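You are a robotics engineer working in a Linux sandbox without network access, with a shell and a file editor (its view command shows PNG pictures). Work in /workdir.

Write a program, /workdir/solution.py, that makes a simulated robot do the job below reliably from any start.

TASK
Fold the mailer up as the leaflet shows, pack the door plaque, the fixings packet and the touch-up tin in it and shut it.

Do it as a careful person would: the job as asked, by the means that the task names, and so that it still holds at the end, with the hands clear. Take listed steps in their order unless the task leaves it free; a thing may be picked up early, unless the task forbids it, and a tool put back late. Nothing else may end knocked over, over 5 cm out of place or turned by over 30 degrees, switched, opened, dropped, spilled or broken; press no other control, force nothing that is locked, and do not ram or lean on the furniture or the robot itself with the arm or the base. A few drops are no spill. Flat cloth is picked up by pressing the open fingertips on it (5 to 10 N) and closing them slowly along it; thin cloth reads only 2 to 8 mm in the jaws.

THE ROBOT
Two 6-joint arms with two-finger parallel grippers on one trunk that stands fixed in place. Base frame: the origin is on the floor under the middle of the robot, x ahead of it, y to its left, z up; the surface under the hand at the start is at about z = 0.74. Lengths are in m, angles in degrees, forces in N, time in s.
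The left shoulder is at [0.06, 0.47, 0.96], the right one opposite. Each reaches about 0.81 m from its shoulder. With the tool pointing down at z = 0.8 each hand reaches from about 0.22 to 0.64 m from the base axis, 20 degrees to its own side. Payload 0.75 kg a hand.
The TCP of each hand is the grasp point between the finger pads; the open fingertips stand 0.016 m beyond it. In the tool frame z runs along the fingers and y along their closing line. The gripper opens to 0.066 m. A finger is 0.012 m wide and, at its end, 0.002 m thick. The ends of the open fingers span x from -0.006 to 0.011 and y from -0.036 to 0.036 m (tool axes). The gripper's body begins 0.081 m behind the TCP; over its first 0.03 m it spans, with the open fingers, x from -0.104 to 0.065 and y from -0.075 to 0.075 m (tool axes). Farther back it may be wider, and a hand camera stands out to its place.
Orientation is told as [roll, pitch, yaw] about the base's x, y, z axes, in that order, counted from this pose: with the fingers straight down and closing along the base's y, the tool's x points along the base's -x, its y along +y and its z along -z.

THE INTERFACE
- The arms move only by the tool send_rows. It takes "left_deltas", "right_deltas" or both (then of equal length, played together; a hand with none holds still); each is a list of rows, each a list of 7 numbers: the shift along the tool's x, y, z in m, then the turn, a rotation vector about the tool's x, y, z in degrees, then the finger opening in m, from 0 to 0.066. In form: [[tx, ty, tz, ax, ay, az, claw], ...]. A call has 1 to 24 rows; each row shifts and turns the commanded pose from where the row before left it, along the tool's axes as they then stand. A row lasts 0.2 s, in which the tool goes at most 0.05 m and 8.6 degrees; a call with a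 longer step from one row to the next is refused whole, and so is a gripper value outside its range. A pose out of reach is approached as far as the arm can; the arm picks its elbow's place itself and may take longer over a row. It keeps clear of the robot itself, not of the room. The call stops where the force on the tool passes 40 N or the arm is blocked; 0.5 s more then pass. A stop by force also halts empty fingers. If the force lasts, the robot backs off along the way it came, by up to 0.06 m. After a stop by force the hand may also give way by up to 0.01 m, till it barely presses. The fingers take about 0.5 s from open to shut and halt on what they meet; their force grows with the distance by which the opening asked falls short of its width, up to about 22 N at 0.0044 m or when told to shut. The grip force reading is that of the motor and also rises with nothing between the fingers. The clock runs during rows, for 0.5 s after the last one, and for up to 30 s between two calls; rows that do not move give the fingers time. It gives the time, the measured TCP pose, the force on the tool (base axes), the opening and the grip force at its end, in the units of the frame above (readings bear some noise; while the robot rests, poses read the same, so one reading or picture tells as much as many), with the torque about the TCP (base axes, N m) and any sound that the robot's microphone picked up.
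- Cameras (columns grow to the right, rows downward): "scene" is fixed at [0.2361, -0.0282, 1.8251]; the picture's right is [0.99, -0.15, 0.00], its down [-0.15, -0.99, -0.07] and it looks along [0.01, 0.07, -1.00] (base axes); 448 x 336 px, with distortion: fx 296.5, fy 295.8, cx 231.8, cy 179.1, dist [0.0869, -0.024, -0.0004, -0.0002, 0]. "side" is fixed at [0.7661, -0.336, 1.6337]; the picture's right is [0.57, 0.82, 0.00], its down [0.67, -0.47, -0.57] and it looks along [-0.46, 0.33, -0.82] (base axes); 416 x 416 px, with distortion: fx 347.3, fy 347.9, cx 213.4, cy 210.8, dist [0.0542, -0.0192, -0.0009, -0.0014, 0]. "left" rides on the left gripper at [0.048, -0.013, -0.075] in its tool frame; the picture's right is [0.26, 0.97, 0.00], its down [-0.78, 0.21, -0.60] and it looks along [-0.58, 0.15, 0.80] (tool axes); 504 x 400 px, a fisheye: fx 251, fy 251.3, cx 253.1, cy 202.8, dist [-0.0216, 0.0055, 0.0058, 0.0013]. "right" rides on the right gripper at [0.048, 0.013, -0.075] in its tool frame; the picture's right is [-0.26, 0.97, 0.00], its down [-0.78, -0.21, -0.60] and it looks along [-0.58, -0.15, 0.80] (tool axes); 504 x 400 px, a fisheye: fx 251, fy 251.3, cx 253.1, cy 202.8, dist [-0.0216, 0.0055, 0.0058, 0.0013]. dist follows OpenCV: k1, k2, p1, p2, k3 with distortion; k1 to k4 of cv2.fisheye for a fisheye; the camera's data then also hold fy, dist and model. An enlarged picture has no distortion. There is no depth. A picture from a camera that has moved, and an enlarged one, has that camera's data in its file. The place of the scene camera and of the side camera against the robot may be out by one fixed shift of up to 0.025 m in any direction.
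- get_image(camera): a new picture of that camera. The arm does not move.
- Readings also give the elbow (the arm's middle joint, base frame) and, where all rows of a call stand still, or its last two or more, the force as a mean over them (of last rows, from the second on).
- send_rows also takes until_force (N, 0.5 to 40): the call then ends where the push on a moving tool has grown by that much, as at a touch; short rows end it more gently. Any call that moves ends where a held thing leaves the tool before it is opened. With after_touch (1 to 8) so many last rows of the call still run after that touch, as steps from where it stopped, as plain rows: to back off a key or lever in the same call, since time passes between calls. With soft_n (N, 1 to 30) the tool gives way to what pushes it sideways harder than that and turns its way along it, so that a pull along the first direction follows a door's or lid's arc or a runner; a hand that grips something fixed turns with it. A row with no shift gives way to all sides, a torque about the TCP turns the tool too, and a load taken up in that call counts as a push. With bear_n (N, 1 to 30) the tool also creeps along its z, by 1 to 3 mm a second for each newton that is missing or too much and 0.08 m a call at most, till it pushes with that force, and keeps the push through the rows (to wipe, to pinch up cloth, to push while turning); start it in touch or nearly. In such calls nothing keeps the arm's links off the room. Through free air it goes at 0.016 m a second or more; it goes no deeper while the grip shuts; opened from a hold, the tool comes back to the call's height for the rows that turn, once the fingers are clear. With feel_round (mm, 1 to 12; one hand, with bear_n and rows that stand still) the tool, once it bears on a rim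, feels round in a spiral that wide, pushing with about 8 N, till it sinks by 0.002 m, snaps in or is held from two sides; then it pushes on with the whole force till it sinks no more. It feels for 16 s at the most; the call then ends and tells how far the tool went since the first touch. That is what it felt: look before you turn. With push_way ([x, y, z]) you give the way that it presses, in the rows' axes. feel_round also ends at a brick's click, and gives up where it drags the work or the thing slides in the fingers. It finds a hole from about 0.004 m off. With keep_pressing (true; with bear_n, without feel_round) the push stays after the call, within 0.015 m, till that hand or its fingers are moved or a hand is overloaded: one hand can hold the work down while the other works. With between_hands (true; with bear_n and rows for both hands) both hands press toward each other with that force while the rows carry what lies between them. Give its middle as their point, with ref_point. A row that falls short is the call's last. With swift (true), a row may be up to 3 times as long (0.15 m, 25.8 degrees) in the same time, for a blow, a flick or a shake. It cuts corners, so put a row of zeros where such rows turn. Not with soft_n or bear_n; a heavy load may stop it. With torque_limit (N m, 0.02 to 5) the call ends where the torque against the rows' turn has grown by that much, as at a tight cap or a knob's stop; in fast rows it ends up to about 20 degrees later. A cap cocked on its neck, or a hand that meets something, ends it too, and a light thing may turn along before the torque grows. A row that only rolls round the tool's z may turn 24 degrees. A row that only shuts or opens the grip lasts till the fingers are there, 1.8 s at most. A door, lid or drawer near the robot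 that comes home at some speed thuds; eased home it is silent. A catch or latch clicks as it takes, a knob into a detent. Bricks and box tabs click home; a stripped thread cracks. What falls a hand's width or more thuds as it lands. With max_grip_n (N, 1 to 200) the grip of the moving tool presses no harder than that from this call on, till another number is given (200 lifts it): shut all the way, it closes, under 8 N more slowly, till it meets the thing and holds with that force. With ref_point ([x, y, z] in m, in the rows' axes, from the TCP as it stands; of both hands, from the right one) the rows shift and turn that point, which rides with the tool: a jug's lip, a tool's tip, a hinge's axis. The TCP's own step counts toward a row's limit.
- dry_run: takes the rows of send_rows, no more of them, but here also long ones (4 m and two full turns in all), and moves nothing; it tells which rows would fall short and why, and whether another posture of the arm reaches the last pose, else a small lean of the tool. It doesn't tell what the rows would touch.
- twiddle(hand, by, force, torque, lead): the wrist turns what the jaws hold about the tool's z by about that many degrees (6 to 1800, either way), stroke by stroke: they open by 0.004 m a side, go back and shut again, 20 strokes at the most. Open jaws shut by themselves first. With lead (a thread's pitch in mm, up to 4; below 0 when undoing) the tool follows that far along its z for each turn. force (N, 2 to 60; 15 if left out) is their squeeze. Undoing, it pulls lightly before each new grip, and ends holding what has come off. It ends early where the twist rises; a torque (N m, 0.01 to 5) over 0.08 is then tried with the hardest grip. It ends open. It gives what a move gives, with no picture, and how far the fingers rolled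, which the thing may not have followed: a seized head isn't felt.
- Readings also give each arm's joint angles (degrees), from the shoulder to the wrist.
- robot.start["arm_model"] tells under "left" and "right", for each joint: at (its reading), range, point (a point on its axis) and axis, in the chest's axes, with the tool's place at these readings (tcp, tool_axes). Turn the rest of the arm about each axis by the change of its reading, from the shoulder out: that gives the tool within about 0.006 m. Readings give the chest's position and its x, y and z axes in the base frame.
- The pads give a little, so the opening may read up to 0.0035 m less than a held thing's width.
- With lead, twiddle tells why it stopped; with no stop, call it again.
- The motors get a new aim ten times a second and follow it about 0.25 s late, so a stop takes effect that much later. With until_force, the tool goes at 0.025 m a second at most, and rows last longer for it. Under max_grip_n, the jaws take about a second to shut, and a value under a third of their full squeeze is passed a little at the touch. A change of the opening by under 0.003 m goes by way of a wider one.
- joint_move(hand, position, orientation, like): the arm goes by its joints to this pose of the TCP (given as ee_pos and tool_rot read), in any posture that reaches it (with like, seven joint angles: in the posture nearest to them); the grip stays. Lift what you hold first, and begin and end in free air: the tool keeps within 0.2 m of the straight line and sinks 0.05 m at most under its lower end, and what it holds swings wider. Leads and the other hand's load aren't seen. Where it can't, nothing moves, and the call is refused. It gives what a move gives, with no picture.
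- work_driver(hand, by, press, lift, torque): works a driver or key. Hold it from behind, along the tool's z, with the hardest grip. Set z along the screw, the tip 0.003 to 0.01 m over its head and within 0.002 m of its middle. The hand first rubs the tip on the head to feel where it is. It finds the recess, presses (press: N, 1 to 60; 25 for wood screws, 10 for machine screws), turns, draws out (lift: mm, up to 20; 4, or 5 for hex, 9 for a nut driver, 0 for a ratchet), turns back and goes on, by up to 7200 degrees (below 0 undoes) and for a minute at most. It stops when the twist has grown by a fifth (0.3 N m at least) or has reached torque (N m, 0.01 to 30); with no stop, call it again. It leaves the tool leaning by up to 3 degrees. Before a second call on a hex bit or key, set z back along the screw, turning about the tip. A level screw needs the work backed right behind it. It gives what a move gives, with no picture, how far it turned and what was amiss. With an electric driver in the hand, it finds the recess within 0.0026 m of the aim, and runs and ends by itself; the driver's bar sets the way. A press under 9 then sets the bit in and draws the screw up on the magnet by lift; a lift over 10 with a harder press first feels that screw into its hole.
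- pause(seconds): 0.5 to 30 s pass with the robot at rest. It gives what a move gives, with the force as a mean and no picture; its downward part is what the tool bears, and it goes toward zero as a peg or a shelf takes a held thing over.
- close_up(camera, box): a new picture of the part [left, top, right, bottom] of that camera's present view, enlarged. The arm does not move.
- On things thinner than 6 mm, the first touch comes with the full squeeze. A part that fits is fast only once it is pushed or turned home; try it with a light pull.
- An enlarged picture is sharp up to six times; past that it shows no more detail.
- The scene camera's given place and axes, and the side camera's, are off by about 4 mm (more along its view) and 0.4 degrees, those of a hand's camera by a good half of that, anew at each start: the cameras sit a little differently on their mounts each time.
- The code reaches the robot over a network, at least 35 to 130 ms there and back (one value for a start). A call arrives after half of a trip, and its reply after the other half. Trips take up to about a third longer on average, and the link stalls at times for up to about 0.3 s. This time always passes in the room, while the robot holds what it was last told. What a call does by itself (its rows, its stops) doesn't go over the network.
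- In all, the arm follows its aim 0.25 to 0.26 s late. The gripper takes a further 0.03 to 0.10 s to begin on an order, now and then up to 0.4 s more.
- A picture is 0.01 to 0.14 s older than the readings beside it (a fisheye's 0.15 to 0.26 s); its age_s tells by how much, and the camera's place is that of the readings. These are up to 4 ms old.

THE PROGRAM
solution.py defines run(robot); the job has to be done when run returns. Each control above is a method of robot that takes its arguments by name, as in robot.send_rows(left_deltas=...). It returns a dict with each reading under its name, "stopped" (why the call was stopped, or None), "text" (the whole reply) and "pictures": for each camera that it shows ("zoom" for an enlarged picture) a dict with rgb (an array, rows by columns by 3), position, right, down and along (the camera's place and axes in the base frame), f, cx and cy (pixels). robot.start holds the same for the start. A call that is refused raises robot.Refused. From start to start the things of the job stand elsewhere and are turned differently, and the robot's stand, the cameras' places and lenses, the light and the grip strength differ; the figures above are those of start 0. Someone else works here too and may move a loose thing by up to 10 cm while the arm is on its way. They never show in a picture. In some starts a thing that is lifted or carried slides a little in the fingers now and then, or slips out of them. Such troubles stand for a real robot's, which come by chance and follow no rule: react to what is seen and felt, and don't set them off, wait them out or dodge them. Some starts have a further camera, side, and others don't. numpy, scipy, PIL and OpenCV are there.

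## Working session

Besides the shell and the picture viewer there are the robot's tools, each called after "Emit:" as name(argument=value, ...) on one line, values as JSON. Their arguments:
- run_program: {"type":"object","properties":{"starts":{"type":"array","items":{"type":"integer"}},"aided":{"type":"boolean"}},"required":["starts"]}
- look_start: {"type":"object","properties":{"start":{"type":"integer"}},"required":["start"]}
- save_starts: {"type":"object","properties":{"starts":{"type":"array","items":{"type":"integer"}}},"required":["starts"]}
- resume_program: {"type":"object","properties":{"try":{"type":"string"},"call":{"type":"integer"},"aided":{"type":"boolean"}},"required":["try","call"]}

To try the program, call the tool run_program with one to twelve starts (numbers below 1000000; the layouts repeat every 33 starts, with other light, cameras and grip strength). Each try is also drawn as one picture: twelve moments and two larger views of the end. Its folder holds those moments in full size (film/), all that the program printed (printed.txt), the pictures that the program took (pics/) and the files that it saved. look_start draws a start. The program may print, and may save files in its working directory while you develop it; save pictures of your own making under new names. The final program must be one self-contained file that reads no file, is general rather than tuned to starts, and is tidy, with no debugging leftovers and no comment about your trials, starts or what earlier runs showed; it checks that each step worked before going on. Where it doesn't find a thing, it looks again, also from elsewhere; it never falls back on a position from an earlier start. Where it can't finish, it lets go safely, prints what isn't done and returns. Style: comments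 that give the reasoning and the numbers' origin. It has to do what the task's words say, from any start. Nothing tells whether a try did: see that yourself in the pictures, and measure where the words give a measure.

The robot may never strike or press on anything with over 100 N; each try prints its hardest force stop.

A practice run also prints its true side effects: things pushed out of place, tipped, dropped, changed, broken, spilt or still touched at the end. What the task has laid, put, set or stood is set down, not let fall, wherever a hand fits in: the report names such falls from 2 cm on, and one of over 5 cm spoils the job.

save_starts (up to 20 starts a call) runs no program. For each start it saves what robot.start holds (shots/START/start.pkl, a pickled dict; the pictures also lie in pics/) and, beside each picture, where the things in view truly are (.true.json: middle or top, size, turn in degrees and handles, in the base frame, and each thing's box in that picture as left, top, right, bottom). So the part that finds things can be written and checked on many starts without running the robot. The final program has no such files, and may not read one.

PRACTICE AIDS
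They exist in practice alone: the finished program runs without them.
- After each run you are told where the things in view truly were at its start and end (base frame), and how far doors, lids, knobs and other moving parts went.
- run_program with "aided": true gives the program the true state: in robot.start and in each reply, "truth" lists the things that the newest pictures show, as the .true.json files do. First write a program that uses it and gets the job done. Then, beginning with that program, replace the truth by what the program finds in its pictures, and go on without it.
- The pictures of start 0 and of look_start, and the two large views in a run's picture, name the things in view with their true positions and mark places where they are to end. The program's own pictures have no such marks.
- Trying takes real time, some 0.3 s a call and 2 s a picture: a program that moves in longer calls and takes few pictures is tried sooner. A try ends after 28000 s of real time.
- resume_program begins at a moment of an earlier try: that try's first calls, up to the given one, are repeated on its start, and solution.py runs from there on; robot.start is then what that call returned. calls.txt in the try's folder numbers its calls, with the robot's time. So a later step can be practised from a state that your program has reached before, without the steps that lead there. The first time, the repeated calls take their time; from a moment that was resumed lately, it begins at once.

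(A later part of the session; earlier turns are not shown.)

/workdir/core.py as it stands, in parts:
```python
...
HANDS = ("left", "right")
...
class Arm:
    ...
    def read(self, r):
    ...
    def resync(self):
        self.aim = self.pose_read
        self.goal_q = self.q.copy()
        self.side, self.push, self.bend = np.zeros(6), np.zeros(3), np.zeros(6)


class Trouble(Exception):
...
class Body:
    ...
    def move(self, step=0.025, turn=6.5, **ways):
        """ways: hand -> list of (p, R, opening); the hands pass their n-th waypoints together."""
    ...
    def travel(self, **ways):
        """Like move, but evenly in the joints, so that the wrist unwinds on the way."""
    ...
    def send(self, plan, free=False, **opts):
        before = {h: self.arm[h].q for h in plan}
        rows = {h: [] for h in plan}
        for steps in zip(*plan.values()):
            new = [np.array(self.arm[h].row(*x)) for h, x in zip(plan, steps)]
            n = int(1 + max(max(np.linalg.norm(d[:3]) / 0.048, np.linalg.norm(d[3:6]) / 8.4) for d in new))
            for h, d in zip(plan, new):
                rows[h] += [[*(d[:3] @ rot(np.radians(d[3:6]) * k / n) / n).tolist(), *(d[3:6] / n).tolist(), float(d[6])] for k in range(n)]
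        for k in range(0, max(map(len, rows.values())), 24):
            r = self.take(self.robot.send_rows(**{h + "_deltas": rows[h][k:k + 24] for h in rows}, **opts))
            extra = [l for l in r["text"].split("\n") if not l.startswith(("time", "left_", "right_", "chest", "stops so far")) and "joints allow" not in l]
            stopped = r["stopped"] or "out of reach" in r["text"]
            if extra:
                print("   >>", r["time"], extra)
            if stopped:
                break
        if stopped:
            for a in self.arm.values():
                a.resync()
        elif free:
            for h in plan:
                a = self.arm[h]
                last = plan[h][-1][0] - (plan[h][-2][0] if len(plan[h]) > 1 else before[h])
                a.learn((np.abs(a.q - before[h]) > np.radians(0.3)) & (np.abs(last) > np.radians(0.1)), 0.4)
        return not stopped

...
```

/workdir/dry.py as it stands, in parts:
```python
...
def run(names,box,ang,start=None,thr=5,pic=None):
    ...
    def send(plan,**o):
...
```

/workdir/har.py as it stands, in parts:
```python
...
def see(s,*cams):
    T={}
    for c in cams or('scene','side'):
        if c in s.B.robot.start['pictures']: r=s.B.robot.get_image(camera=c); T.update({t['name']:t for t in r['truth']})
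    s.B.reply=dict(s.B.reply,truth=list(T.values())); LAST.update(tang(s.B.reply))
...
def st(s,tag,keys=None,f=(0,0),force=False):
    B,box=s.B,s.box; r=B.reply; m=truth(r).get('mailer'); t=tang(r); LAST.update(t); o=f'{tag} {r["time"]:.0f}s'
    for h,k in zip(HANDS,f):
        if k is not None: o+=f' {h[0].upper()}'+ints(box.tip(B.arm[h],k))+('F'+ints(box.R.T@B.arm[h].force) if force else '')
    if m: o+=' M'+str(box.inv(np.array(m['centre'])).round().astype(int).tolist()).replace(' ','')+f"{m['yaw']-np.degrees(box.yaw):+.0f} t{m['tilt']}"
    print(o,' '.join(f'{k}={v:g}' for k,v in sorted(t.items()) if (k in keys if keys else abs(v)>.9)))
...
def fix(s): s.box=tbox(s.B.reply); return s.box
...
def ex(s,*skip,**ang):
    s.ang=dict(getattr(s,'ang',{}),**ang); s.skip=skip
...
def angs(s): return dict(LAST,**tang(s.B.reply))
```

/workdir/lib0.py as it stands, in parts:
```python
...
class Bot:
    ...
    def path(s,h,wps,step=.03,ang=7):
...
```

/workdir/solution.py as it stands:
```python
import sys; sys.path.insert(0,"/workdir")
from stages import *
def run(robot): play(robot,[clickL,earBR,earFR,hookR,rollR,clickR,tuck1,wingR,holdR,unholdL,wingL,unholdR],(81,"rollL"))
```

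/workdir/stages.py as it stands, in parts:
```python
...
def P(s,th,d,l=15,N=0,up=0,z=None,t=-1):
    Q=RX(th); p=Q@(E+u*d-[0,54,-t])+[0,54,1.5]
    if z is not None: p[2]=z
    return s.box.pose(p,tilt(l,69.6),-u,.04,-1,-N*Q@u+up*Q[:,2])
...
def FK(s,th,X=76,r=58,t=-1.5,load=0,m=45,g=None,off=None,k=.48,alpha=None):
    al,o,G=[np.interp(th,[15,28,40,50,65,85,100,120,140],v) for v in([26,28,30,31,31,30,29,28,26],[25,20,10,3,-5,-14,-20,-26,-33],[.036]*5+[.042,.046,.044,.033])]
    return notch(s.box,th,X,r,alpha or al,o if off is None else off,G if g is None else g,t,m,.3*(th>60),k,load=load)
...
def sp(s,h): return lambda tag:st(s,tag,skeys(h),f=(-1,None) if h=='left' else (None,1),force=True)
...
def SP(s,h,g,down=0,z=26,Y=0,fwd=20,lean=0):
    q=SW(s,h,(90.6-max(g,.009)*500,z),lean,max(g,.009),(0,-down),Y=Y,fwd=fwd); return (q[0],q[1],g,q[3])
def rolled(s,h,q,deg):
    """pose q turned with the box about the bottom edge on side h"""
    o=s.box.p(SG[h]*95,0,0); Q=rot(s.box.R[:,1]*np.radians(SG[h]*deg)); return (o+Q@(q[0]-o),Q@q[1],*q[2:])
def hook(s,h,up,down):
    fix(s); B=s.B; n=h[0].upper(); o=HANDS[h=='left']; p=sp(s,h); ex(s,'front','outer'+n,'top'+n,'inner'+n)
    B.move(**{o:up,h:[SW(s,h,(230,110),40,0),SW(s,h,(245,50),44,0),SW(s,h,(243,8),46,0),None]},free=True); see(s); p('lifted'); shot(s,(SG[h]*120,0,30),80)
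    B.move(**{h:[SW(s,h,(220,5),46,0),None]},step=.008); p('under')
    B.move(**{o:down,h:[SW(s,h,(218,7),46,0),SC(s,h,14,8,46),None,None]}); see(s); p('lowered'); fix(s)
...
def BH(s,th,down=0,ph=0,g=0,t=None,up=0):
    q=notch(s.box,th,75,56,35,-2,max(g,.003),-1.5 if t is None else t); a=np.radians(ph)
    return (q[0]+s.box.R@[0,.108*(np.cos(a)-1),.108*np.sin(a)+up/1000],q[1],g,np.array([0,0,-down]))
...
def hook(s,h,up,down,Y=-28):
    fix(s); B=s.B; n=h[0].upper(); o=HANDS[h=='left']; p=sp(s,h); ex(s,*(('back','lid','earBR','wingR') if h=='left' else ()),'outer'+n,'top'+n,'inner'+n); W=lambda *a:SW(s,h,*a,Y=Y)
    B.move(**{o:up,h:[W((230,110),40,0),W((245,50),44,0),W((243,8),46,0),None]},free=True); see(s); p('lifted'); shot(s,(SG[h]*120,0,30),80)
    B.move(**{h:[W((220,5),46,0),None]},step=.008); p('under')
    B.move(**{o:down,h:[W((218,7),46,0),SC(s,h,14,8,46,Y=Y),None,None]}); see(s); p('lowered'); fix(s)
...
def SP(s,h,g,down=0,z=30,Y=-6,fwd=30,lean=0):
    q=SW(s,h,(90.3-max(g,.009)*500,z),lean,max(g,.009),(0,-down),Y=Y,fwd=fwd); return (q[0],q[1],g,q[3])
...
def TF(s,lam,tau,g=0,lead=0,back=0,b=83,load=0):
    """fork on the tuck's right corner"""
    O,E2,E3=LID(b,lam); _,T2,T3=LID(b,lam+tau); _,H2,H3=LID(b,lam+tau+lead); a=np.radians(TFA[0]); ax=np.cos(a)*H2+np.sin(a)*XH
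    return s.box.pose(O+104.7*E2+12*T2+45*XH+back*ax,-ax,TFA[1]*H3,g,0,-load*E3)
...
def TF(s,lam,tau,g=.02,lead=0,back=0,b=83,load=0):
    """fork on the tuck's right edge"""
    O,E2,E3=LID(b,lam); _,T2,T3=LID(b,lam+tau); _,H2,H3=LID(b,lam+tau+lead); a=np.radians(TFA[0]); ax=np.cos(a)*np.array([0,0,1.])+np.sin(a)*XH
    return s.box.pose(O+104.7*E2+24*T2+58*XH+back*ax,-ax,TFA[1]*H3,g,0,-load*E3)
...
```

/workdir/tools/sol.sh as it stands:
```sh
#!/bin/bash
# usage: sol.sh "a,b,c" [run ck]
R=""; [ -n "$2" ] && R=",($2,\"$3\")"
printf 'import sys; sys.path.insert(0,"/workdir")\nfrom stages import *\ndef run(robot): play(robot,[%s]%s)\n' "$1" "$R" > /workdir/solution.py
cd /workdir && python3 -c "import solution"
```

Emit:
resume_program(try="081_start27", call=91, aided=true)

```text
start 27: the program crashed; ended at 305 s after 87 calls; force stops 3, the hardest at 40 N; side effects: mailer left side is still touched; mailer left inner is still touched; mailer front is still touched; mailer lid is still touched; mailer flap is still touched; picture: runs/084_start27/film.png
truly, at the start (base frame, m): mailer middle [0.324, -0.002, 0.741], turned -87.0 degrees; door plaque middle [0.3, 0.336, 0.748], turned 127.0 degrees; mailer inside top [0.328, -0.002, 0.743], turned -87.0 degrees; fixings packet middle [0.381, -0.291, 0.748], turned 132.0 degrees; touch-up tin middle [0.486, -0.314, 0.748], turned -162.0 degrees; mailer left back ear middle [0.403, 0.116, 0.741], turned to 0.0 degrees (shut 90.0, open 0.0); mailer left lid wing middle [0.49, 0.112, 0.741], turned to 0.0 degrees (shut 90.0, open 0.0); mailer left outer wall middle [0.317, 0.124, 0.741], turned to -0.0 degrees (shut 90.0, open 0.0); mailer left wall top middle [0.316, 0.16, 0.741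], turned to 0.0 degrees (shut 90.0, open 0.0); mailer back wall middle [0.41, 0.002, 0.741], turned to -0.0 degrees (shut 90.0, open 0.0); mailer left inner wall middle [0.314, 0.195, 0.741], turned to 0.0 degrees (shut 90.0, open 0.0); mailer lid middle [0.495, 0.006, 0.741], turned to -0.0 degrees (shut 90.0, open 0.0); mailer left front ear middle [0.233, 0.107, 0.741], turned to -0.0 degrees (shut 90.0, open 0.0); mailer tuck flap middle [0.576, 0.011, 0.741], turned to -0.0 degrees (shut 90.0, open 0.0); mailer front wall middle [0.238, -0.006, 0.741], turned to 0.0 degrees (shut 90.0, open 0.0); mailer right back ear middle [0.414, -0.111, 0.741], turned to 0.0 degrees (shut 90.0, open 0.0)
truly, at the end (base frame, m): mailer middle [0.395, 0.156, 0.818], turned -172.0 degrees; door plaque middle [0.3, 0.336, 0.748], turned 127.0 degrees; mailer inside top [0.395, 0.152, 0.821], turned -172.0 degrees; fixings packet middle [0.395, -0.273, 0.748], turned 123.0 degrees; touch-up tin middle [0.486, -0.314, 0.748], turned -162.0 degrees; mailer left front ear middle [0.476, 0.209, 0.854], turned to 89.9 degrees (shut 90.0, open 0.0); mailer left wall top middle [0.477, 0.178, 0.892], turned to 55.0 degrees (shut 90.0, open 0.0); mailer left inner wall middle [0.475, 0.173, 0.862], turned to 121.7 degrees (shut 90.0, open 0.0); mailer left outer wall middle [0.483, 0.173, 0.858], turned to 90.4 degrees (shut 90.0, open 0.0); mailer left back ear middle [0.484, 0.138, 0.866], turned to 89.9 degrees (shut 90.0, open 0.0); mailer front wall middle [0.384, 0.219, 0.84], turned to 79.6 degrees (shut 90.0, open 0.0); mailer right lid wing middle [0.308, 0.034, 0.871], turned to -48.8 degrees (shut 90.0, open 0.0); mailer tuck flap middle [0.41, -0.018, 0.926], turned to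 53.4 degrees (shut 90.0, open 0.0); mailer back wall middle [0.399, 0.102, 0.859], turned to 79.7 degrees (shut 90.0, open 0.0); mailer lid middle [0.403, 0.049, 0.897], turned to -83.5 degrees (shut 90.0, open 0.0); mailer left lid wing middle [0.507, 0.063, 0.905], turned to 0.5 degrees (shut 90.0, open 0.0)
truly, parts that move: mailer left back ear turns from 90 (shut) to 0 (open) degrees: 0 at the start, 0 to 90 on the way, 89.9 at the end; mailer left lid wing turns from 90 (shut) to 0 (open) degrees: 0 at the start, 0 to 0.6 on the way, 0.5 at the end; mailer left outer wall turns from 90 (shut) to 0 (open) degrees: -0 at the start, -0 to 90.4 on the way, 90.4 at the end; mailer left wall top turns from 90 (shut) to 0 (open) degrees: 0 at the start, 0 to 77.6 on the way, 55 at the end; mailer back wall turns from 90 (shut) to 0 (open) degrees: -0 at the start, -0 to 87.9 on the way, 79.7 at the end; mailer left inner wall turns from 90 (shut) to 0 (open) degrees: 0 at the start, 0 to 122.9 on the way, 121.7 at the end; mailer lid turns from 90 (shut) to 0 (open) degrees: -0 at the start, -85.9 to 12.7 on the way, -83.5 at the end; mailer left front ear turns from 90 (shut) to 0 (open) degrees: -0 at the start, -0 to 90 on the way, 89.9 at the end
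measured one']
holds 289s L[-98,-9,30] R[69,-11,72] M[-10,13,2]+5 t0 earBL=89.9 earBR=100.9 earFL=89.9 earFR=102.5 front=82.4 innerL=117.9 innerR=70.8 outerL=90.3 outerR=43.1 topL=61.8 topR=50.6
== holdR call 166
free 292s L[-89,-46,100] R[71,-11,71] M[-29,-17,37]+11 t22 earBL=89.2 earBR=92.1 earFL=89.3 earFR=89 front=82.4 innerL=101.4 innerR=72.4 outerL=89 outerR=49.4 topL=56.8 topR=45.2
== unholdL call 169
behind 302s L[-154,100,131] R[83,-22,74] M[-120,22,84]-84 t11 back=79.4 lid=-85.9 tuck=55 wingL=0.5 wingR=-48.8
   >> 302.7 ['stopped in row 3 (left hand): the force on the tool passed its limit at 40 N (the readings are from after the stop); the commanded pose is now the measured one']
bent 303s L[-161,96,134] R[81,-25,74] M[-125,19,85]-83 t11 back=79.6 lid=-85.1 tuck=52 wingL=0.5 wingR=-48.8
   >> 304.3 ['stopped in row 5 (left hand): the force on the tool passed its limit at 40 N (the readings are from after the stop); the commanded pose is now the measured one']
rest 304s L[-165,81,126] R[81,-34,70] M[-127,4,78]-81 t10 back=79.7 lid=-83.5 tuck=53.4 wingL=0.5 wingR=-48.8
== wingL call 178
Traceback (most recent call last):
  File "solution.py", line 3, in run
    def run(robot): play(robot,[clickL,earBR,earFR,hookR,rollR,clickR,tuck1,wingR,holdR,unholdL,wingL,unholdR],(81,"rollL"))
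                    ~~~~^^^^^^^^^^^^^^^^^^^^^^^^^^^^^^^^^^^^^^^^^^^^^^^^^^^^^^^^^^^^^^^^^^^^^^^^^^^^^^^^^^^^^^^^^^^^^^^^^^^^
  File "/workdir/har.py", line 24, in play
    f(s); save(s,f.__name__)
    ~^^^
  File "/workdir/stages.py", line 353, in unholdR
    def unholdR(s): unhold(s,'right')
                    ~~~~~~^^^^^^^^^^^
  File "/workdir/stages.py", line 350, in unhold
    P=lambda *a,**k:SP(s,h,*a,**k); y=s.box.tip(s.B.arm[h])[1] if not getattr(s,'dry',0) else -6; s.B.move(**{h:[P(0,0,Y=y),P(.025,Y=y),None,P(.025,z=100,Y=-45)]}); see(s); st(s,'free'); fix(s)
                                                                                                  ~~~~~~~~^^^^^^^^^^^^^^^^^^^^^^^^^^^^^^^^^^^^^^^^^^^^^^^^^^^^^^^^^
  File "/workdir/core.py", line 230, in move
    raise Trouble(f"the {h} hand cannot reach {np.round(p + dp * k / n, 3)} {q if q is None else np.degrees(q).round()}")
core.Trouble: the right hand cannot reach [ 0.32 -0.    0.8 ] None
```

```bash
cd /workdir; cat runs/084_start27/printed.txt | cut -c1-200 | head -45
```

```text
RESUME MISMATCH 0.0012000000000000066
pinched 158s L[-88,-8,32]F[-6,-4,22] M[-3,4,1]-1 t0 back=87.9 earFL=89.9 front=82 innerL=112.2 outerL=90.3 topL=67.8
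0.0081
let go 161s L[-87,-8,32]F[-2,-3,21] M[-1,3,1]-2 t0 back=81.7 earBL=89.6 earFL=89.6 front=82 innerL=111.5 outerL=90 topL=68.5
rocked 164s L[-85,-14,31]F[-9,-7,25] M[0,0,1]-0 t0 back=81.8 earBL=90 earFL=90 front=82.1 innerL=106.8 outerL=90.4 topL=73.4
rocked 166s L[-85,-14,30]F[-9,-7,26] M[0,0,1]-0 t0 back=81.9 earBL=90 earFL=90 front=82.2 innerL=105.2 outerL=90.4 topL=75
rocked 168s L[-85,-13,29]F[-8,-5,24] M[-1,0,1]-0 t0 back=82 earBL=90 earFL=90 front=82.3 innerL=103.7 outerL=90.4 topL=76.6
rocked 170s L[-85,-14,29]F[-9,-6,24] M[-1,0,1]-0 t0 back=82.2 earBL=89.9 earFL=89.9 front=82.4 innerL=102.7 outerL=90.3 topL=77.6
open 172s L[-79,-12,32]F[2,2,-2] M[-6,0,3]-1 t1 back=79.4 earBL=89.3 earFL=89.4 front=82.4 innerL=104 outerL=89.3 topL=62.3
holds 175s L[-86,-5,30]F[8,5,18] M[-1,9,2]-1 t0 back=80.1 earFL=89.9 front=82.4 innerL=118 outerL=90.3 topL=61.6
== clickL call 103
behind 184s L[-89,-15,30] R[132,76,25] M[0,0,2]-0 t0 earBR=0.1 wingR=-1.1
120 187s L[-90,-15,30] R[75,30,35] M[-1,1,2]+1 t0 back=80.8 earBR=117.7 wingR=-1.1
shut 189s L[-90,-15,30] R[66,47,29] M[-2,1,2]+1 t0 back=80.9 earBR=154.5 wingR=-1.1
0.0145
held 192s L[-91,-15,29] R[66,47,29] M[-2,1,2]+1 t0 back=80.9 earBR=154.7 wingR=-1.1
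rest 194s L[-91,-15,29] R[169,46,80] M[-2,1,2]+1 t0 back=80.9 earBR=87.1 wingR=-1.1
== earBR call 113
behind 205s L[-89,-14,29] R[134,-81,27] M[0,0,2]-0 t0 earFR=-10.5 front=82.4
120 209s L[-91,-14,29] R[74,-29,34] M[-2,1,2]-0 t0 earFR=121 front=82.5
shut 211s L[-91,-14,29] R[66,-44,31] M[-2,2,2]+1 t0 earFR=156.9 front=83.7
0.0146
held 214s L[-91,-14,29] R[65,-43,31] M[-2,2,2]+1 t0 earFR=156.6 front=83.7
rest 216s L[-91,-14,29] R[170,-42,80] M[-2,2,2]+1 t0 earFR=89.1 front=83.7
== earFR call 123
lifted 221s R[241,-26,11]F[3,-7,7] M[-5,8,23]+0 t13 back=81.2 front=83.7 innerR=0.8 topR=0.7
under 223s R[218,-28,6]F[6,-6,7] M[-5,8,23]+0 t13 back=81.2 front=83.7 innerR=0.8 outerR=0.3 topR=0.7
lowered 225s R[212,-26,13]F[7,-1,-9] M[-5,8,1]+0 t0 back=81.2 front=83.7 innerR=6.3 outerR=7.6 topR=6.7
== hookR call 131
130 228s R[87,-28,99]F[9,-5,6] M[0,2,1]+1 t0 earBR=88.6 earFR=89.1 innerR=8.6 outerR=86 topR=17.6
225 230s R[62,-22,34]F[12,-5,6] M[-1,2,1]+1 t0 earBR=90.9 earFR=89.3 front=83.7 innerR=70.9 outerR=89.2 topR=78.2
   >> 233.2 ['stopped in row 11 (right hand): the held thing left the tool; the commanded pose is now the measured one']
258 233s R[80,-24,28]F[7,-3,0] M[0,0,2]+1 t0 earBR=89.4 earFR=89.4 front=83.7 innerR=106.4 outerR=89.6 topR=68.5
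== rollR call 136
pinched 236s R[83,-15,28]F[0,-2,21] M[-2,3,2]+1 t0 earBR=89.6 earFR=89.6 front=83.6 innerR=112.1 outerR=90.1 topR=67.8
0.0083
rocked 238s R[85,-18,29]F[22,-4,30] M[1,1,3]+0 t1 earBR=89.7 earFR=89.7 front=81.5 innerR=111.8 outerR=90.2 topR=68.2
rocked 240s R[85,-19,29]F[24,-5,30] M[1,1,3]+0 t2 earBR=89.7 earFR=89.7 front=81.2 innerR=111.8 outerR=90.2 topR=68.2
rocked 242s R[85,-19,28]F[23,-5,29] M[1,1,3]+0 t2 earBR=89.6 earFR=89.6 front=81.1 innerR=113 outerR=90.1 topR=66.9
rocked 244s R[85,-19,28]F[24,-7,31] M[1,1,3]+0 t2 earBR=89.7 earFR=89.7 front=80.9 innerR=113.7 outerR=90.1 topR=66.2
open 246s R[77,-16,30]F[0,-1,-8] M[1,1,3]+0 t2 earBR=89.4 earFR=89.4 front=81 innerR=109.7 outerR=89.6 topR=60
== clickR call 145
forked 256s L[-89,-14,30]F[0,-2,2] R[55,62,190]F[6,-10,4] M[0,0,3]-1 t1 back=81.2 lid=9.3 tuck=-0
bent 261s L[-89,-14,31]F[0,0,0] R[57,124,151]F[3,-9,10] M[-1,5,2]+2 t0 back=80.7 lid=-34.8 tuck=100.1
rest 265s L[-90,-14,30]F[0,-1,1] R[136,102,186]F[-8,11,-10] M[-1,-1,2]-1 t0 back=81 lid=-12.2 tuck=41.9
```

```bash
cd /workdir; python3 - <<'EOF'
s=open('core.py').read()
old=s[s.index("        for k in range(0, max(map(len, rows.values())), 24):"):s.index("        if stopped:\n            for a in self.arm.values():")]
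print(old)
EOF
grep -h ">>" runs/08*/printed.txt | cut -c1-160 | sed 's/[0-9.]\+/N/g' | sort | uniq -c; cat >> stages.py <<'EOF'
def click(s,h):
    B=s.B; p=sp(s,h); P=lambda *a,**k:SP(s,h,*a,fwd=24,**k); mv=lambda W,**k:B.move(**{h:W},**k); y=2
    mv([P(.022,z=32,Y=-10),P(.022,Y=y),P(.014,Y=y),P(0,Y=y),None,None,P(0,10,Y=y)]); see(s); p('pinched'); print(B.arm[h].opening); fix(s)
    for i in range(5):
        mv([P(0,20,Y=y,lean=7),P(0,20,Y=y,lean=-7),None]); p('rocked')
        if 'click' in B.reply['text']: break
    else: raise Trouble('no click')
    mv([P(0,4,Y=y),P(.02,Y=y),None]); see(s); p('open'); fix(s)
    if h=='left':
        mv([SP(s,h,.016),SP(s,h,0),None,None,SP(s,h,0,12)]); p('holds')
        B.move(right=[BH(s,90,2),BH(s,88,g=.016,t=-8),FK(s,86,g=.03,t=-14,alpha=35,off=-2),FK(s,86,160,112,g=.03,t=-14,alpha=35,off=-2)]); ex(s,*s.skip[4:],back=83); see(s); p('let go'); fix(s)
    else: mv([P(.03,z=100,Y=-30)])
def fr(s): see(s,'scene','side','left','right'); print('front',LAST['front'])
EOF
tools/sol.sh fr,earFL,fr,earBL,fr,hookL,fr,rollL,fr,clickL,earBR,earFR,hookR,rollR,clickR 81 front3
```

```text
        for k in range(0, max(map(len, rows.values())), 24):
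            r = self.take(self.robot.send_rows(**{h + "_deltas": rows[h][k:k + 24] for h in rows}, **opts))
            extra = [l for l in r["text"].split("\n") if not l.startswith(("time", "left_", "right_", "chest", "stops so far")) and "joints allow" not in l]
            stopped = r["stopped"] or "out of reach" in r["text"]
            if extra:
                print("   >>", r["time"], extra)
            if stopped:
                break

      1    >> N ["right hand out of reach, approached as far as the arm can: row N (row N: the arm can't take that pose from this posture; short by N m and N 
      2    >> N ['heard: click, click']
      4    >> N ['stopped in row N (left hand): the force on the tool passed its limit at N N (the readings are from after the stop); the commanded pose is now the
      1    >> N ['stopped in row N (right hand): the arm was blocked; the commanded pose is now the measured one']
      1    >> N ['stopped in row N (right hand): the force on the tool passed its limit at N N (the readings are from after the stop); the commanded pose is now th
      1    >> N ['stopped in row N (right hand): the held thing left the tool; the commanded pose is now the measured one']
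```

Emit:
resume_program(try="081_start27", call=61, aided=true)

```text
start 27: the program crashed; ended at 238 s after 103 calls; force stops 1, the hardest at 40 N; side effects: mailer right inner is still touched; mailer left side is still touched; mailer left inner is still touched; mailer right front ear is still touched; picture: runs/085_start27/film.png
truly, at the start (base frame, m): mailer middle [0.324, -0.002, 0.741], turned -87.0 degrees; door plaque middle [0.3, 0.336, 0.748], turned 127.0 degrees; mailer inside top [0.328, -0.002, 0.743], turned -87.0 degrees; fixings packet middle [0.381, -0.291, 0.748], turned 132.0 degrees; touch-up tin middle [0.486, -0.314, 0.748], turned -162.0 degrees; mailer left back ear middle [0.403, 0.116, 0.741], turned to 0.0 degrees (shut 90.0, open 0.0); mailer left lid wing middle [0.49, 0.112, 0.741], turned to 0.0 degrees (shut 90.0, open 0.0); mailer left outer wall middle [0.317, 0.124, 0.741], turned to -0.0 degrees (shut 90.0, open 0.0); mailer left wall top middle [0.316, 0.16, 0.741], turned to 0.0 degrees (shut 90.0, open 0.0); mailer back wall middle [0.41, 0.002, 0.741], turned to -0.0 degrees (shut 90.0, open 0.0); mailer left inner wall middle [0.314, 0.195, 0.741], turned to 0.0 degrees (shut 90.0, open 0.0); mailer lid middle [0.495, 0.006, 0.741], turned to -0.0 degrees (shut 90.0, open 0.0); mailer left front ear middle [0.233, 0.107, 0.741], turned to -0.0 degrees (shut 90.0, open 0.0); mailer tuck flap middle [0.576, 0.011, 0.741], turned to -0.0 degrees (shut 90.0, open 0.0); mailer front wall middle [0.238, -0.006, 0.741], turned to 0.0 degrees (shut 90.0, open 0.0); mailer right back ear middle [0.414, -0.111, 0.741], turned to 0.0 degrees (shut 90.0, open 0.0)
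truly, at the end (base frame, m): mailer middle [0.37, 0.016, 0.741], turned -100.0 degrees; door plaque middle [0.3, 0.336, 0.748], turned 127.0 degrees; mailer inside top [0.373, 0.016, 0.743], turned -100.0 degrees; fixings packet middle [0.398, -0.275, 0.748], turned 119.0 degrees; touch-up tin middle [0.486, -0.314, 0.748], turned -162.0 degrees; mailer left inner wall middle [0.384, 0.102, 0.775], turned to 98.1 degrees (shut 90.0, open 0.0); mailer left outer wall middle [0.385, 0.108, 0.774], turned to 90.0 degrees (shut 90.0, open 0.0); mailer left wall top middle [0.384, 0.105, 0.807], turned to 82.3 degrees (shut 90.0, open 0.0); mailer right inner wall middle [0.35, -0.102, 0.745], turned to 27.9 degrees (shut 90.0, open 0.0); mailer left back ear middle [0.418, 0.1, 0.775], turned to 89.5 degrees (shut 90.0, open 0.0); mailer right outer wall middle [0.349, -0.108, 0.741], turned to -0.0 degrees (shut 90.0, open 0.0); mailer left front ear middle [0.351, 0.111, 0.775], turned to 89.6 degrees (shut 90.0, open 0.0); mailer right back ear middle [0.391, -0.07, 0.775], turned to 108.9 degrees (shut 90.0, open 0.0); mailer right front ear middle [0.305, -0.04, 0.773], turned to 172.0 degrees (shut 90.0, open 0.0); mailer right wall top middle [0.344, -0.137, 0.743], turned to 152.3 degrees (shut 90.0, open 0.0); mailer left lid wing middle [0.446, 0.111, 0.858], turned to 0.1 degrees (shut 90.0, open 0.0)
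truly, parts that move: mailer left back ear turns from 90 (shut) to 0 (open) degrees: 0 at the start, 0 to 163.2 on the way, 89.5 at the end; mailer left lid wing turns from 90 (shut) to 0 (open) degrees: 0 at the start, -0.9 to 0.2 on the way, 0.1 at the end; mailer left outer wall turns from 90 (shut) to 0 (open) degrees: -0 at the start, -0 to 90.4 on the way, 90 at the end; mailer left wall top turns from 90 (shut) to 0 (open) degrees: 0 at the start, 0 to 92.8 on the way, 82.3 at the end; mailer back wall turns from 90 (shut) to 0 (open) degrees: -0 at the start, -0 to 89 on the way, 83 at the end; mailer left inner wall turns from 90 (shut) to 0 (open) degrees: 0 at the start, -0.1 to 101.9 on the way, 98.1 at the end; mailer lid turns from 90 (shut) to 0 (open) degrees: -0 at the start, -0 to 10.9 on the way, 8.8 at the end; mailer left front ear turns from 90 (shut) to 0 (open) degrees: -0 at the start, -33.7 to 159.7 on the way, 89.6 at the end
measured one']
lowered 221s R[211,-27,11]F[-1,1,1] M[-6,-10,2]+0 t0 back=83 front=86.2 innerR=6.1 outerR=7.7 topR=6.5
== hookR call 151
130 224s R[91,-25,94]F[10,-3,5] M[-1,0,2]-0 t0 earBR=89.1 earFR=63.8 innerR=11.2 outerR=11.6 topR=100.3
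   >> 224.9 ["right hand out of reach, approached as far as the arm can: row 2 (row 2: the arm can't take that pose from this posture; short by 0.003 m and 2.0 degrees)"]
225 225s R[74,-25,85]F[14,-5,8] M[-1,0,2]-0 t0 earBR=89.1 earFR=65.8 innerR=10 outerR=12.9 topR=115.4
   >> 225.7 ["right hand out of reach, approached as far as the arm can: row 1 (row 1: the arm can't take that pose from this posture; short by 0.011 m and 6.0 degrees)"]
258 226s R[82,-25,77]F[13,-5,9] M[-1,0,2]-0 t0 earBR=89.1 earFR=81.1 innerR=8.6 outerR=20.6 topR=115.7
== rollR call 156
   >> 226.7 ["right hand out of reach, approached as far as the arm can: row 1 (row 1: the arm can't take that pose from this posture; short by 0.009 m and 5.0 degrees)"]
pinched 227s R[86,-23,73]F[14,-6,11] M[-1,1,2]+0 t0 earBR=90.3 earFR=89.9 innerR=8.4 outerR=23.2 topR=116.3
0.0217
rocked 230s R[101,-7,9]F[21,-8,26] M[-1,1,2]+0 t0 earBR=108.9 earFR=172 innerR=27.9 outerR=-0 topR=152.3
rocked 232s R[101,-7,9]F[23,-9,27] M[-1,1,1]+0 t0 earBR=108.9 earFR=172 innerR=27.9 outerR=-0 topR=152.3
rocked 234s R[100,-7,9]F[20,-8,24] M[-1,1,1]+0 t0 earBR=108.9 earFR=172 innerR=27.9 outerR=-0 topR=152.3
rocked 236s R[100,-7,9]F[23,-8,26] M[-1,1,1]+0 t0 earBR=108.9 earFR=172 innerR=27.9 outerR=-0 topR=152.3
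rocked 238s R[100,-6,9]F[22,-7,26] M[-1,2,1]+0 t0 earBR=108.9 earFR=172 innerR=27.9 outerR=-0 topR=152.3
Traceback (most recent call last):
  File "solution.py", line 3, in run
    def run(robot): play(robot,[fr,earFL,fr,earBL,fr,hookL,fr,rollL,fr,clickL,earBR,earFR,hookR,rollR,clickR],(81,"front3"))
                    ~~~~^^^^^^^^^^^^^^^^^^^^^^^^^^^^^^^^^^^^^^^^^^^^^^^^^^^^^^^^^^^^^^^^^^^^^^^^^^^^^^^^^^^^^^^^^^^^^^^^^^^^
  File "/workdir/har.py", line 24, in play
    f(s); save(s,f.__name__)
    ~^^^
  File "/workdir/stages.py", line 271, in clickR
    def clickR(s): click(s,'right')
                   ~~~~~^^^^^^^^^^^
  File "/workdir/stages.py", line 367, in click
    else: raise Trouble('no click')
          ^^^^^^^^^^^^^^^^^^^^^^^^^
core.Trouble: no click
```

```bash
cd /workdir; cat runs/085_start27/printed.txt | cut -c1-200 | grep -v "^behind\|^120\|^held\|^0.0\|^under" | head -48
```

```text
front 86.6
== fr call 65
shut 121s L[-72,-40,30] R[74,57,58] M[3,0,1]+2 t0 earFL=143.9 front=94.2 lid=8.2
rest 126s L[-169,-38,79] R[74,56,58] M[3,0,2]+2 t0 earFL=86.7 lid=8.2
== earFL call 74
front 92.2
== fr call 78
shut 134s L[-67,44,31] R[73,54,58] M[0,-1,2]+0 t0 back=88.6 earBL=162.7 lid=8.3 wingL=-0.9
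rest 140s L[-170,37,80] R[72,54,58] M[0,-1,2]+0 t0 back=88.7 earBL=92 lid=8.3 wingL=0.2
== earBL call 86
front 92.2
== fr call 90
lifted 145s L[-243,20,9]F[-1,-12,7] M[0,-5,28]+1 t24 back=44.8 innerL=-0.1 outerL=0.1 topL=0.5
lowered 150s L[-212,23,15]F[-3,6,-9] M[5,-5,2]+1 t0 back=84.3 innerL=6.1 outerL=8.6 topL=6.6
== hookL call 98
front 92.2
== fr call 102
130 152s L[-88,-27,101]F[4,13,-7] M[3,-5,2]+3 t0 back=85.1 earBL=92 earFL=88.8 innerL=4.4 outerL=86.1 topL=13.9
225 155s L[-62,-22,37]F[-10,-10,6] M[3,-5,2]+3 t0 back=85.5 earBL=92 earFL=89.5 front=84.3 innerL=56.3 outerL=89.7 topL=92.8
258 158s L[-77,-13,39]F[16,14,-8] M[-1,-1,4]+1 t2 back=85.6 earBL=89.3 earFL=89.3 front=84.5 innerL=85.4 outerL=89 topL=82.3
== rollL call 107
front 84.5
== fr call 111
pinched 161s L[-86,5,34]F[-6,-3,17] M[-6,7,2]-5 t0 back=87.7 earBL=89.4 earFL=89.4 front=84.5 innerL=100.2 outerL=89.4 topL=72.9
rocked 164s L[-86,4,32]F[-18,-15,29] M[-2,5,5]-3 t2 back=85.1 earBL=89.5 earFL=89.5 front=84.5 innerL=101.9 outerL=90 topL=78.4
   >> 165.9 ['heard: click, click']
rocked 166s L[-86,-1,24]F[-8,-8,24] M[-1,2,1]-2 t0 back=87 earBL=90 earFL=90 front=84.5 innerL=99 outerL=90.4 topL=81.4
open 168s L[-82,4,30]F[-2,-1,-9] M[0,-1,2]-0 t0 back=87 earBL=89.5 earFL=89.4 innerL=98.1 outerL=89.6 topL=81.2
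holds 171s L[-83,-6,32]F[11,10,16] M[2,-7,1]+4 t0 back=87.7 earBL=89.5 earFL=89.4 innerL=98.7 outerL=89.6 topL=81.7
let go 174s L[-83,-7,31]F[7,7,19] M[2,-10,3]+2 t1 back=87.7 earBL=89.5 earFL=89.5 front=84.5 innerL=97.3 outerL=89.7 topL=83.1
== clickL call 123
shut 188s L[-91,6,31] R[66,42,28] M[-1,-2,2]-1 t1 back=83 earBR=156.9 wingR=-1.4
rest 193s L[-91,5,31] R[169,38,78] M[-1,-2,2]-1 t1 back=83 wingR=-1.4
== earBR call 133
   >> 203.6 ["right hand out of reach, approached as far as the arm can: row 3 (row 3: the arm would meet the robot's body; short by 0.008 m and 0.0 degrees)"]
   >> 204.3 ["right hand out of reach, approached as far as the arm can: row 1 (row 1: the arm would meet the robot's body; short by 0.023 m and 0.0 degrees)"]
   >> 205.2 ["right hand out of reach, approached as far as the arm can: row 1 (row 1: the arm would meet the robot's body; short by 0.023 m and 1.0 degrees)"]
   >> 206.0 ["right hand out of reach, approached as far as the arm can: row 1 (row 1: the arm would meet the robot's body; short by 0.022 m and 1.0 degrees)"]
shut 206s L[-90,6,31] R[163,-83,50] M[0,-1,2]-0 t0 earFR=-10.8 front=84.4
rest 212s L[-93,7,31] R[168,-41,78] M[-4,0,2]-0 t0 earFR=63.8 front=86.2
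== earFR call 143
lifted 217s R[240,-27,9]F[4,-6,8] M[-8,-10,23]+0 t14 back=83 front=86.2 innerR=0.9 topR=0.8
   >> 221.1 ['stopped in row 9 (left hand): the force on the tool passed its limit at 40 N (the readings are from after the stop); the commanded pose is now the measured one']
lowered 221s R[211,-27,11]F[-1,1,1] M[-6,-10,2]+0 t0 back=83 front=86.2 innerR=6.1 outerR=7.7 topR=6.5
== hookR call 151
130 224s R[91,-25,94]F[10,-3,5] M[-1,0,2]-0 t0 earBR=89.1 earFR=63.8 innerR=11.2 outerR=11.6 topR=100.3
   >> 224.9 ["right hand out of reach, approached as far as the arm can: row 2 (row 2: the arm can't take that pose from this posture; short by 0.003 m and 2.0 degrees)"]
225 225s R[74,-25,85]F[14,-5,8] M[-1,0,2]-0 t0 earBR=89.1 earFR=65.8 innerR=10 outerR=12.9 topR=115.4
```

```bash
cd /workdir; python3 - <<'EOF'
s=open('core.py').read()
s=s.replace('''        if stopped:
            for a in self.arm.values():
                a.resync()
''','''        if stopped:
            keep = {h: (a.goal_q, a.grip, a.push) for h, a in self.arm.items()}
            for a in self.arm.values():
                a.resync()
            if "left the tool" not in r["text"]:
                raise Trouble(r["stopped"] or "out of reach")
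            row = k + int(r["text"].split("stopped in row ")[1].split()[0])
            rest = {h: plan[h][owner[row - 1]:] if h in plan else [keep[h]] * (len(steps_all) - owner[row - 1]) for h in HANDS}
            return self.send(rest, free, **opts)
''')
s=s.replace('''        for steps in zip(*plan.values()):
''','''        steps_all, owner = list(zip(*plan.values())), []
        for i, steps in enumerate(steps_all):
''').replace('''            for h, d in zip(plan, new):
''','''            owner += [i] * n
            for h, d in zip(plan, new):
''')
open('core.py','w').write(s)
EOF
cat >> stages.py <<'EOF'
def slide(s,h,to):
    fix(s); b=s.box; y=b.tip(s.B.arm[h])[1] if not getattr(s,'dry',0) else -6; W=[SP(s,h,0,1,Y=y)]; n=int(max(np.linalg.norm(to.o-b.o)/.008,abs(to.yaw-b.yaw)/.04))+1
    for t in np.arange(1,n+1)/n: s.box=Box(*(b.o+(to.o-b.o)*t)[:2],b.yaw+(to.yaw-b.yaw)*t); W.append(SP(s,h,0,0,Y=y))
    s.B.move(**{h:W+[SP(s,h,0,12,Y=y),None]}); see(s); st(s,'slid'); fix(s)
W2=[.385,0,-85]
def slideL(s): slide(s,'left',Box(W2[0],W2[1],np.radians(W2[2])))
def slideL2(s): slide(s,'left',Box(.365,0,np.radians(-90)))
def hookR(s):
    fix(s); y=s.box.tip(s.B.arm['left'])[1] if not getattr(s,'dry',0) else -6; A=lambda deg,d:rolled(s,'left',SP(s,'left',0,d,Y=y),deg)
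    hook(s,'right',[A(0,4),A(8,2),A(14,2),None],[A(7,2),A(0,4),A(0,10),None])
def tuck1(s):
    B=s.B; fix(s); p=lambda tag:st(s,tag,('back','lid','tuck'),force=True); l0,b=angs(s)['lid'],angs(s)['back']; A=lambda *a,**k:TF(s,*a,b=b,**k); ex(s,lid=l0,back=b)
    B.travel(right=[A(l0,0,.05,back=90)]); ex(s,'tuck','lid'); B.move(right=[A(l0,0,.05),A(l0,0,.018),A(l0,0,lead=25),None],free=True); p('forked'); ex(s,*s.skip,lid=-38,tuck=100)
    B.move(right=[A(l0+(-48-l0)*u,105*u,lead=42,load=4*u) for u in np.linspace(.1,1,10)]+[None]*12); see(s); p('bent')
    B.move(right=[A(-35,85,lead=36,load=2),A(-22,65,lead=20),A(-22,60,.03,lead=10)]); see(s); p('eased'); B.move(right=[A(-22,60,.05),A(-22,60,.05,back=80)]); ex(s,lid=-20,tuck=55); see(s); p('rest'); fix(s)
EOF
cat > /tmp/d10.py <<'EOF'
import sys; sys.path.insert(0,'/workdir')
from dry import *
A=dict(back=83,front=84,lid=9,earFL=90,earFR=-11,earBL=90,earBR=0,outerL=90,topL=82,innerL=98,wingL=0,wingR=0,tuck=0)
for code in sys.argv[2:] or ['']:
    print('--',code); bx=[.375,0.015,-98]; exec(code,dict(vars(stages),bx=bx))
    try: run(sys.argv[1],Box(bx[0],bx[1],np.radians(bx[2])),A,lambda s:dict(left=stages.SP(s,'left',0),right=stages.FK(s,86,160,112,g=.03,t=-14,alpha=35,off=-2)))
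    except Trouble as e: print(e)
EOF
python3 /tmp/d10.py slideL,earBR,earFR,hookR,rollR,clickR "" "W2[:]=.375,0,-82" "W2[:]=.375,.02,-88" | sed 's/ L\(outer\|top\|inner\|earF\)L=0@[0-9]*//g' | grep -v "^0.0"
```

```text
-- 
slide:377 n=12 Lforce=2@10 Lfront=4@6
ear:67 n=13 RwingR=0@12
ear:68 n=6 RwingR=0@0 Rback=1@2
ear:70 n=10 RwingR=0@0 Rback=1@0
ear:66 n=2 RearFR=2@1
ear:68 n=6 Rfront=0@1
ear:70 n=10 Rfront=0@0
hook:218 n=21 Lforce=3@0 Lfront=4@0
hook:220 n=7 Lforce=3@5 Lfront=4@3
roll:229 n=8 Rlid=3@6 Rtuck=3@6 RwingR=5@6
roll:230 n=11 Rforce=0@3 Rlid=3@0 RwingR=3@0
click:363 n=10 Rlid=0@1 Rtuck=1@1 RwingR=2@1 Rforce=3@9
click:365 n=8 Rforce=-4@6 Rlid=0@0 Rtuck=1@1 RwingR=2@4
click:365 n=7 Rforce=-4@5 Rlid=0@0 Rtuck=1@1 RwingR=2@1
click:365 n=7 Rforce=-4@5 Rlid=0@0 Rtuck=1@1 RwingR=2@1
click:365 n=7 Rforce=-4@5 Rlid=0@0 Rtuck=1@1 RwingR=2@1
click:365 n=7 Rforce=-4@5 Rlid=0@0 Rtuck=1@1 RwingR=2@1
no click
-- W2[:]=.375,0,-82
slide:377 n=13 Llid=0@0 LearBL=0@1 Ltuck=1@0 Lforce=2@11 Lfront=4@7
ear:67 n=13 RwingR=0@12 Rforce=5@0
ear:68 n=6 RwingR=0@0 Rback=1@2
ear:70 n=10 RwingR=0@0 Rback=1@0
ear:66 n=2 RearFR=2@1
ear:68 n=6 Rfront=0@1
ear:70 n=10 Rfront=0@0
hook:218 n=21 Lforce=3@0 Lfront=4@0
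hook:220 n=7 Lforce=3@5 Lfront=4@3
roll:229 n=8 Rlid=3@6 Rtuck=3@6 RwingR=5@6
roll:230 n=11 Rforce=1@3 Rlid=3@0 RwingR=3@0
click:363 n=10 Rlid=0@1 Rtuck=1@1 RwingR=2@1 Rforce=4@9
click:365 n=8 Rforce=-3@6 Rlid=0@0 Rtuck=1@1 RwingR=2@4
click:365 n=7 Rforce=-3@5 Rlid=0@0 Rtuck=1@3 RwingR=2@1
click:365 n=7 Rforce=-3@5 Rlid=0@0 Rtuck=1@3 RwingR=2@1
click:365 n=7 Rforce=-3@5 Rlid=0@0 Rtuck=1@3 RwingR=2@1
click:365 n=7 Rforce=-3@5 Rlid=0@0 Rtuck=1@3 RwingR=2@1
no click
-- W2[:]=.375,.02,-88
slide:377 n=11 LearBL=0@0 Lforce=3@9 Lfront=4@5 Llid=4@0
ear:67 n=13 RwingR=0@12
ear:68 n=6 RwingR=0@0 Rback=1@2
ear:70 n=10 RwingR=0@0 Rback=1@0
ear:66 n=3 Rstand=3@2
ear:66 n=2 RearFR=2@1 Rstand=4@0
ear:68 n=6 Rfront=0@1
ear:70 n=10 Rfront=0@0
hook:218 n=21 Lforce=4@0 Lfront=4@0
hook:220 n=7 Lfront=4@3 Lforce=4@5
roll:229 n=8 Rlid=3@6 Rtuck=3@6 RwingR=5@6
roll:230 n=11 Rforce=-0@3 Rlid=3@0 RwingR=3@0
click:363 n=10 Rlid=0@1 Rtuck=1@1 RwingR=2@1 Rforce=3@9
click:365 n=8 Rforce=-5@6 Rlid=0@0 Rtuck=1@1 RwingR=2@4
click:365 n=7 Rforce=-5@5 Rlid=0@0 Rtuck=1@1 RwingR=2@1
click:365 n=7 Rforce=-5@5 Rlid=0@0 Rtuck=1@1 RwingR=2@1
click:365 n=7 Rforce=-5@5 Rlid=0@0 Rtuck=1@1 RwingR=2@1
click:365 n=7 Rforce=-5@5 Rlid=0@0 Rtuck=1@1 RwingR=2@1
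no click
```

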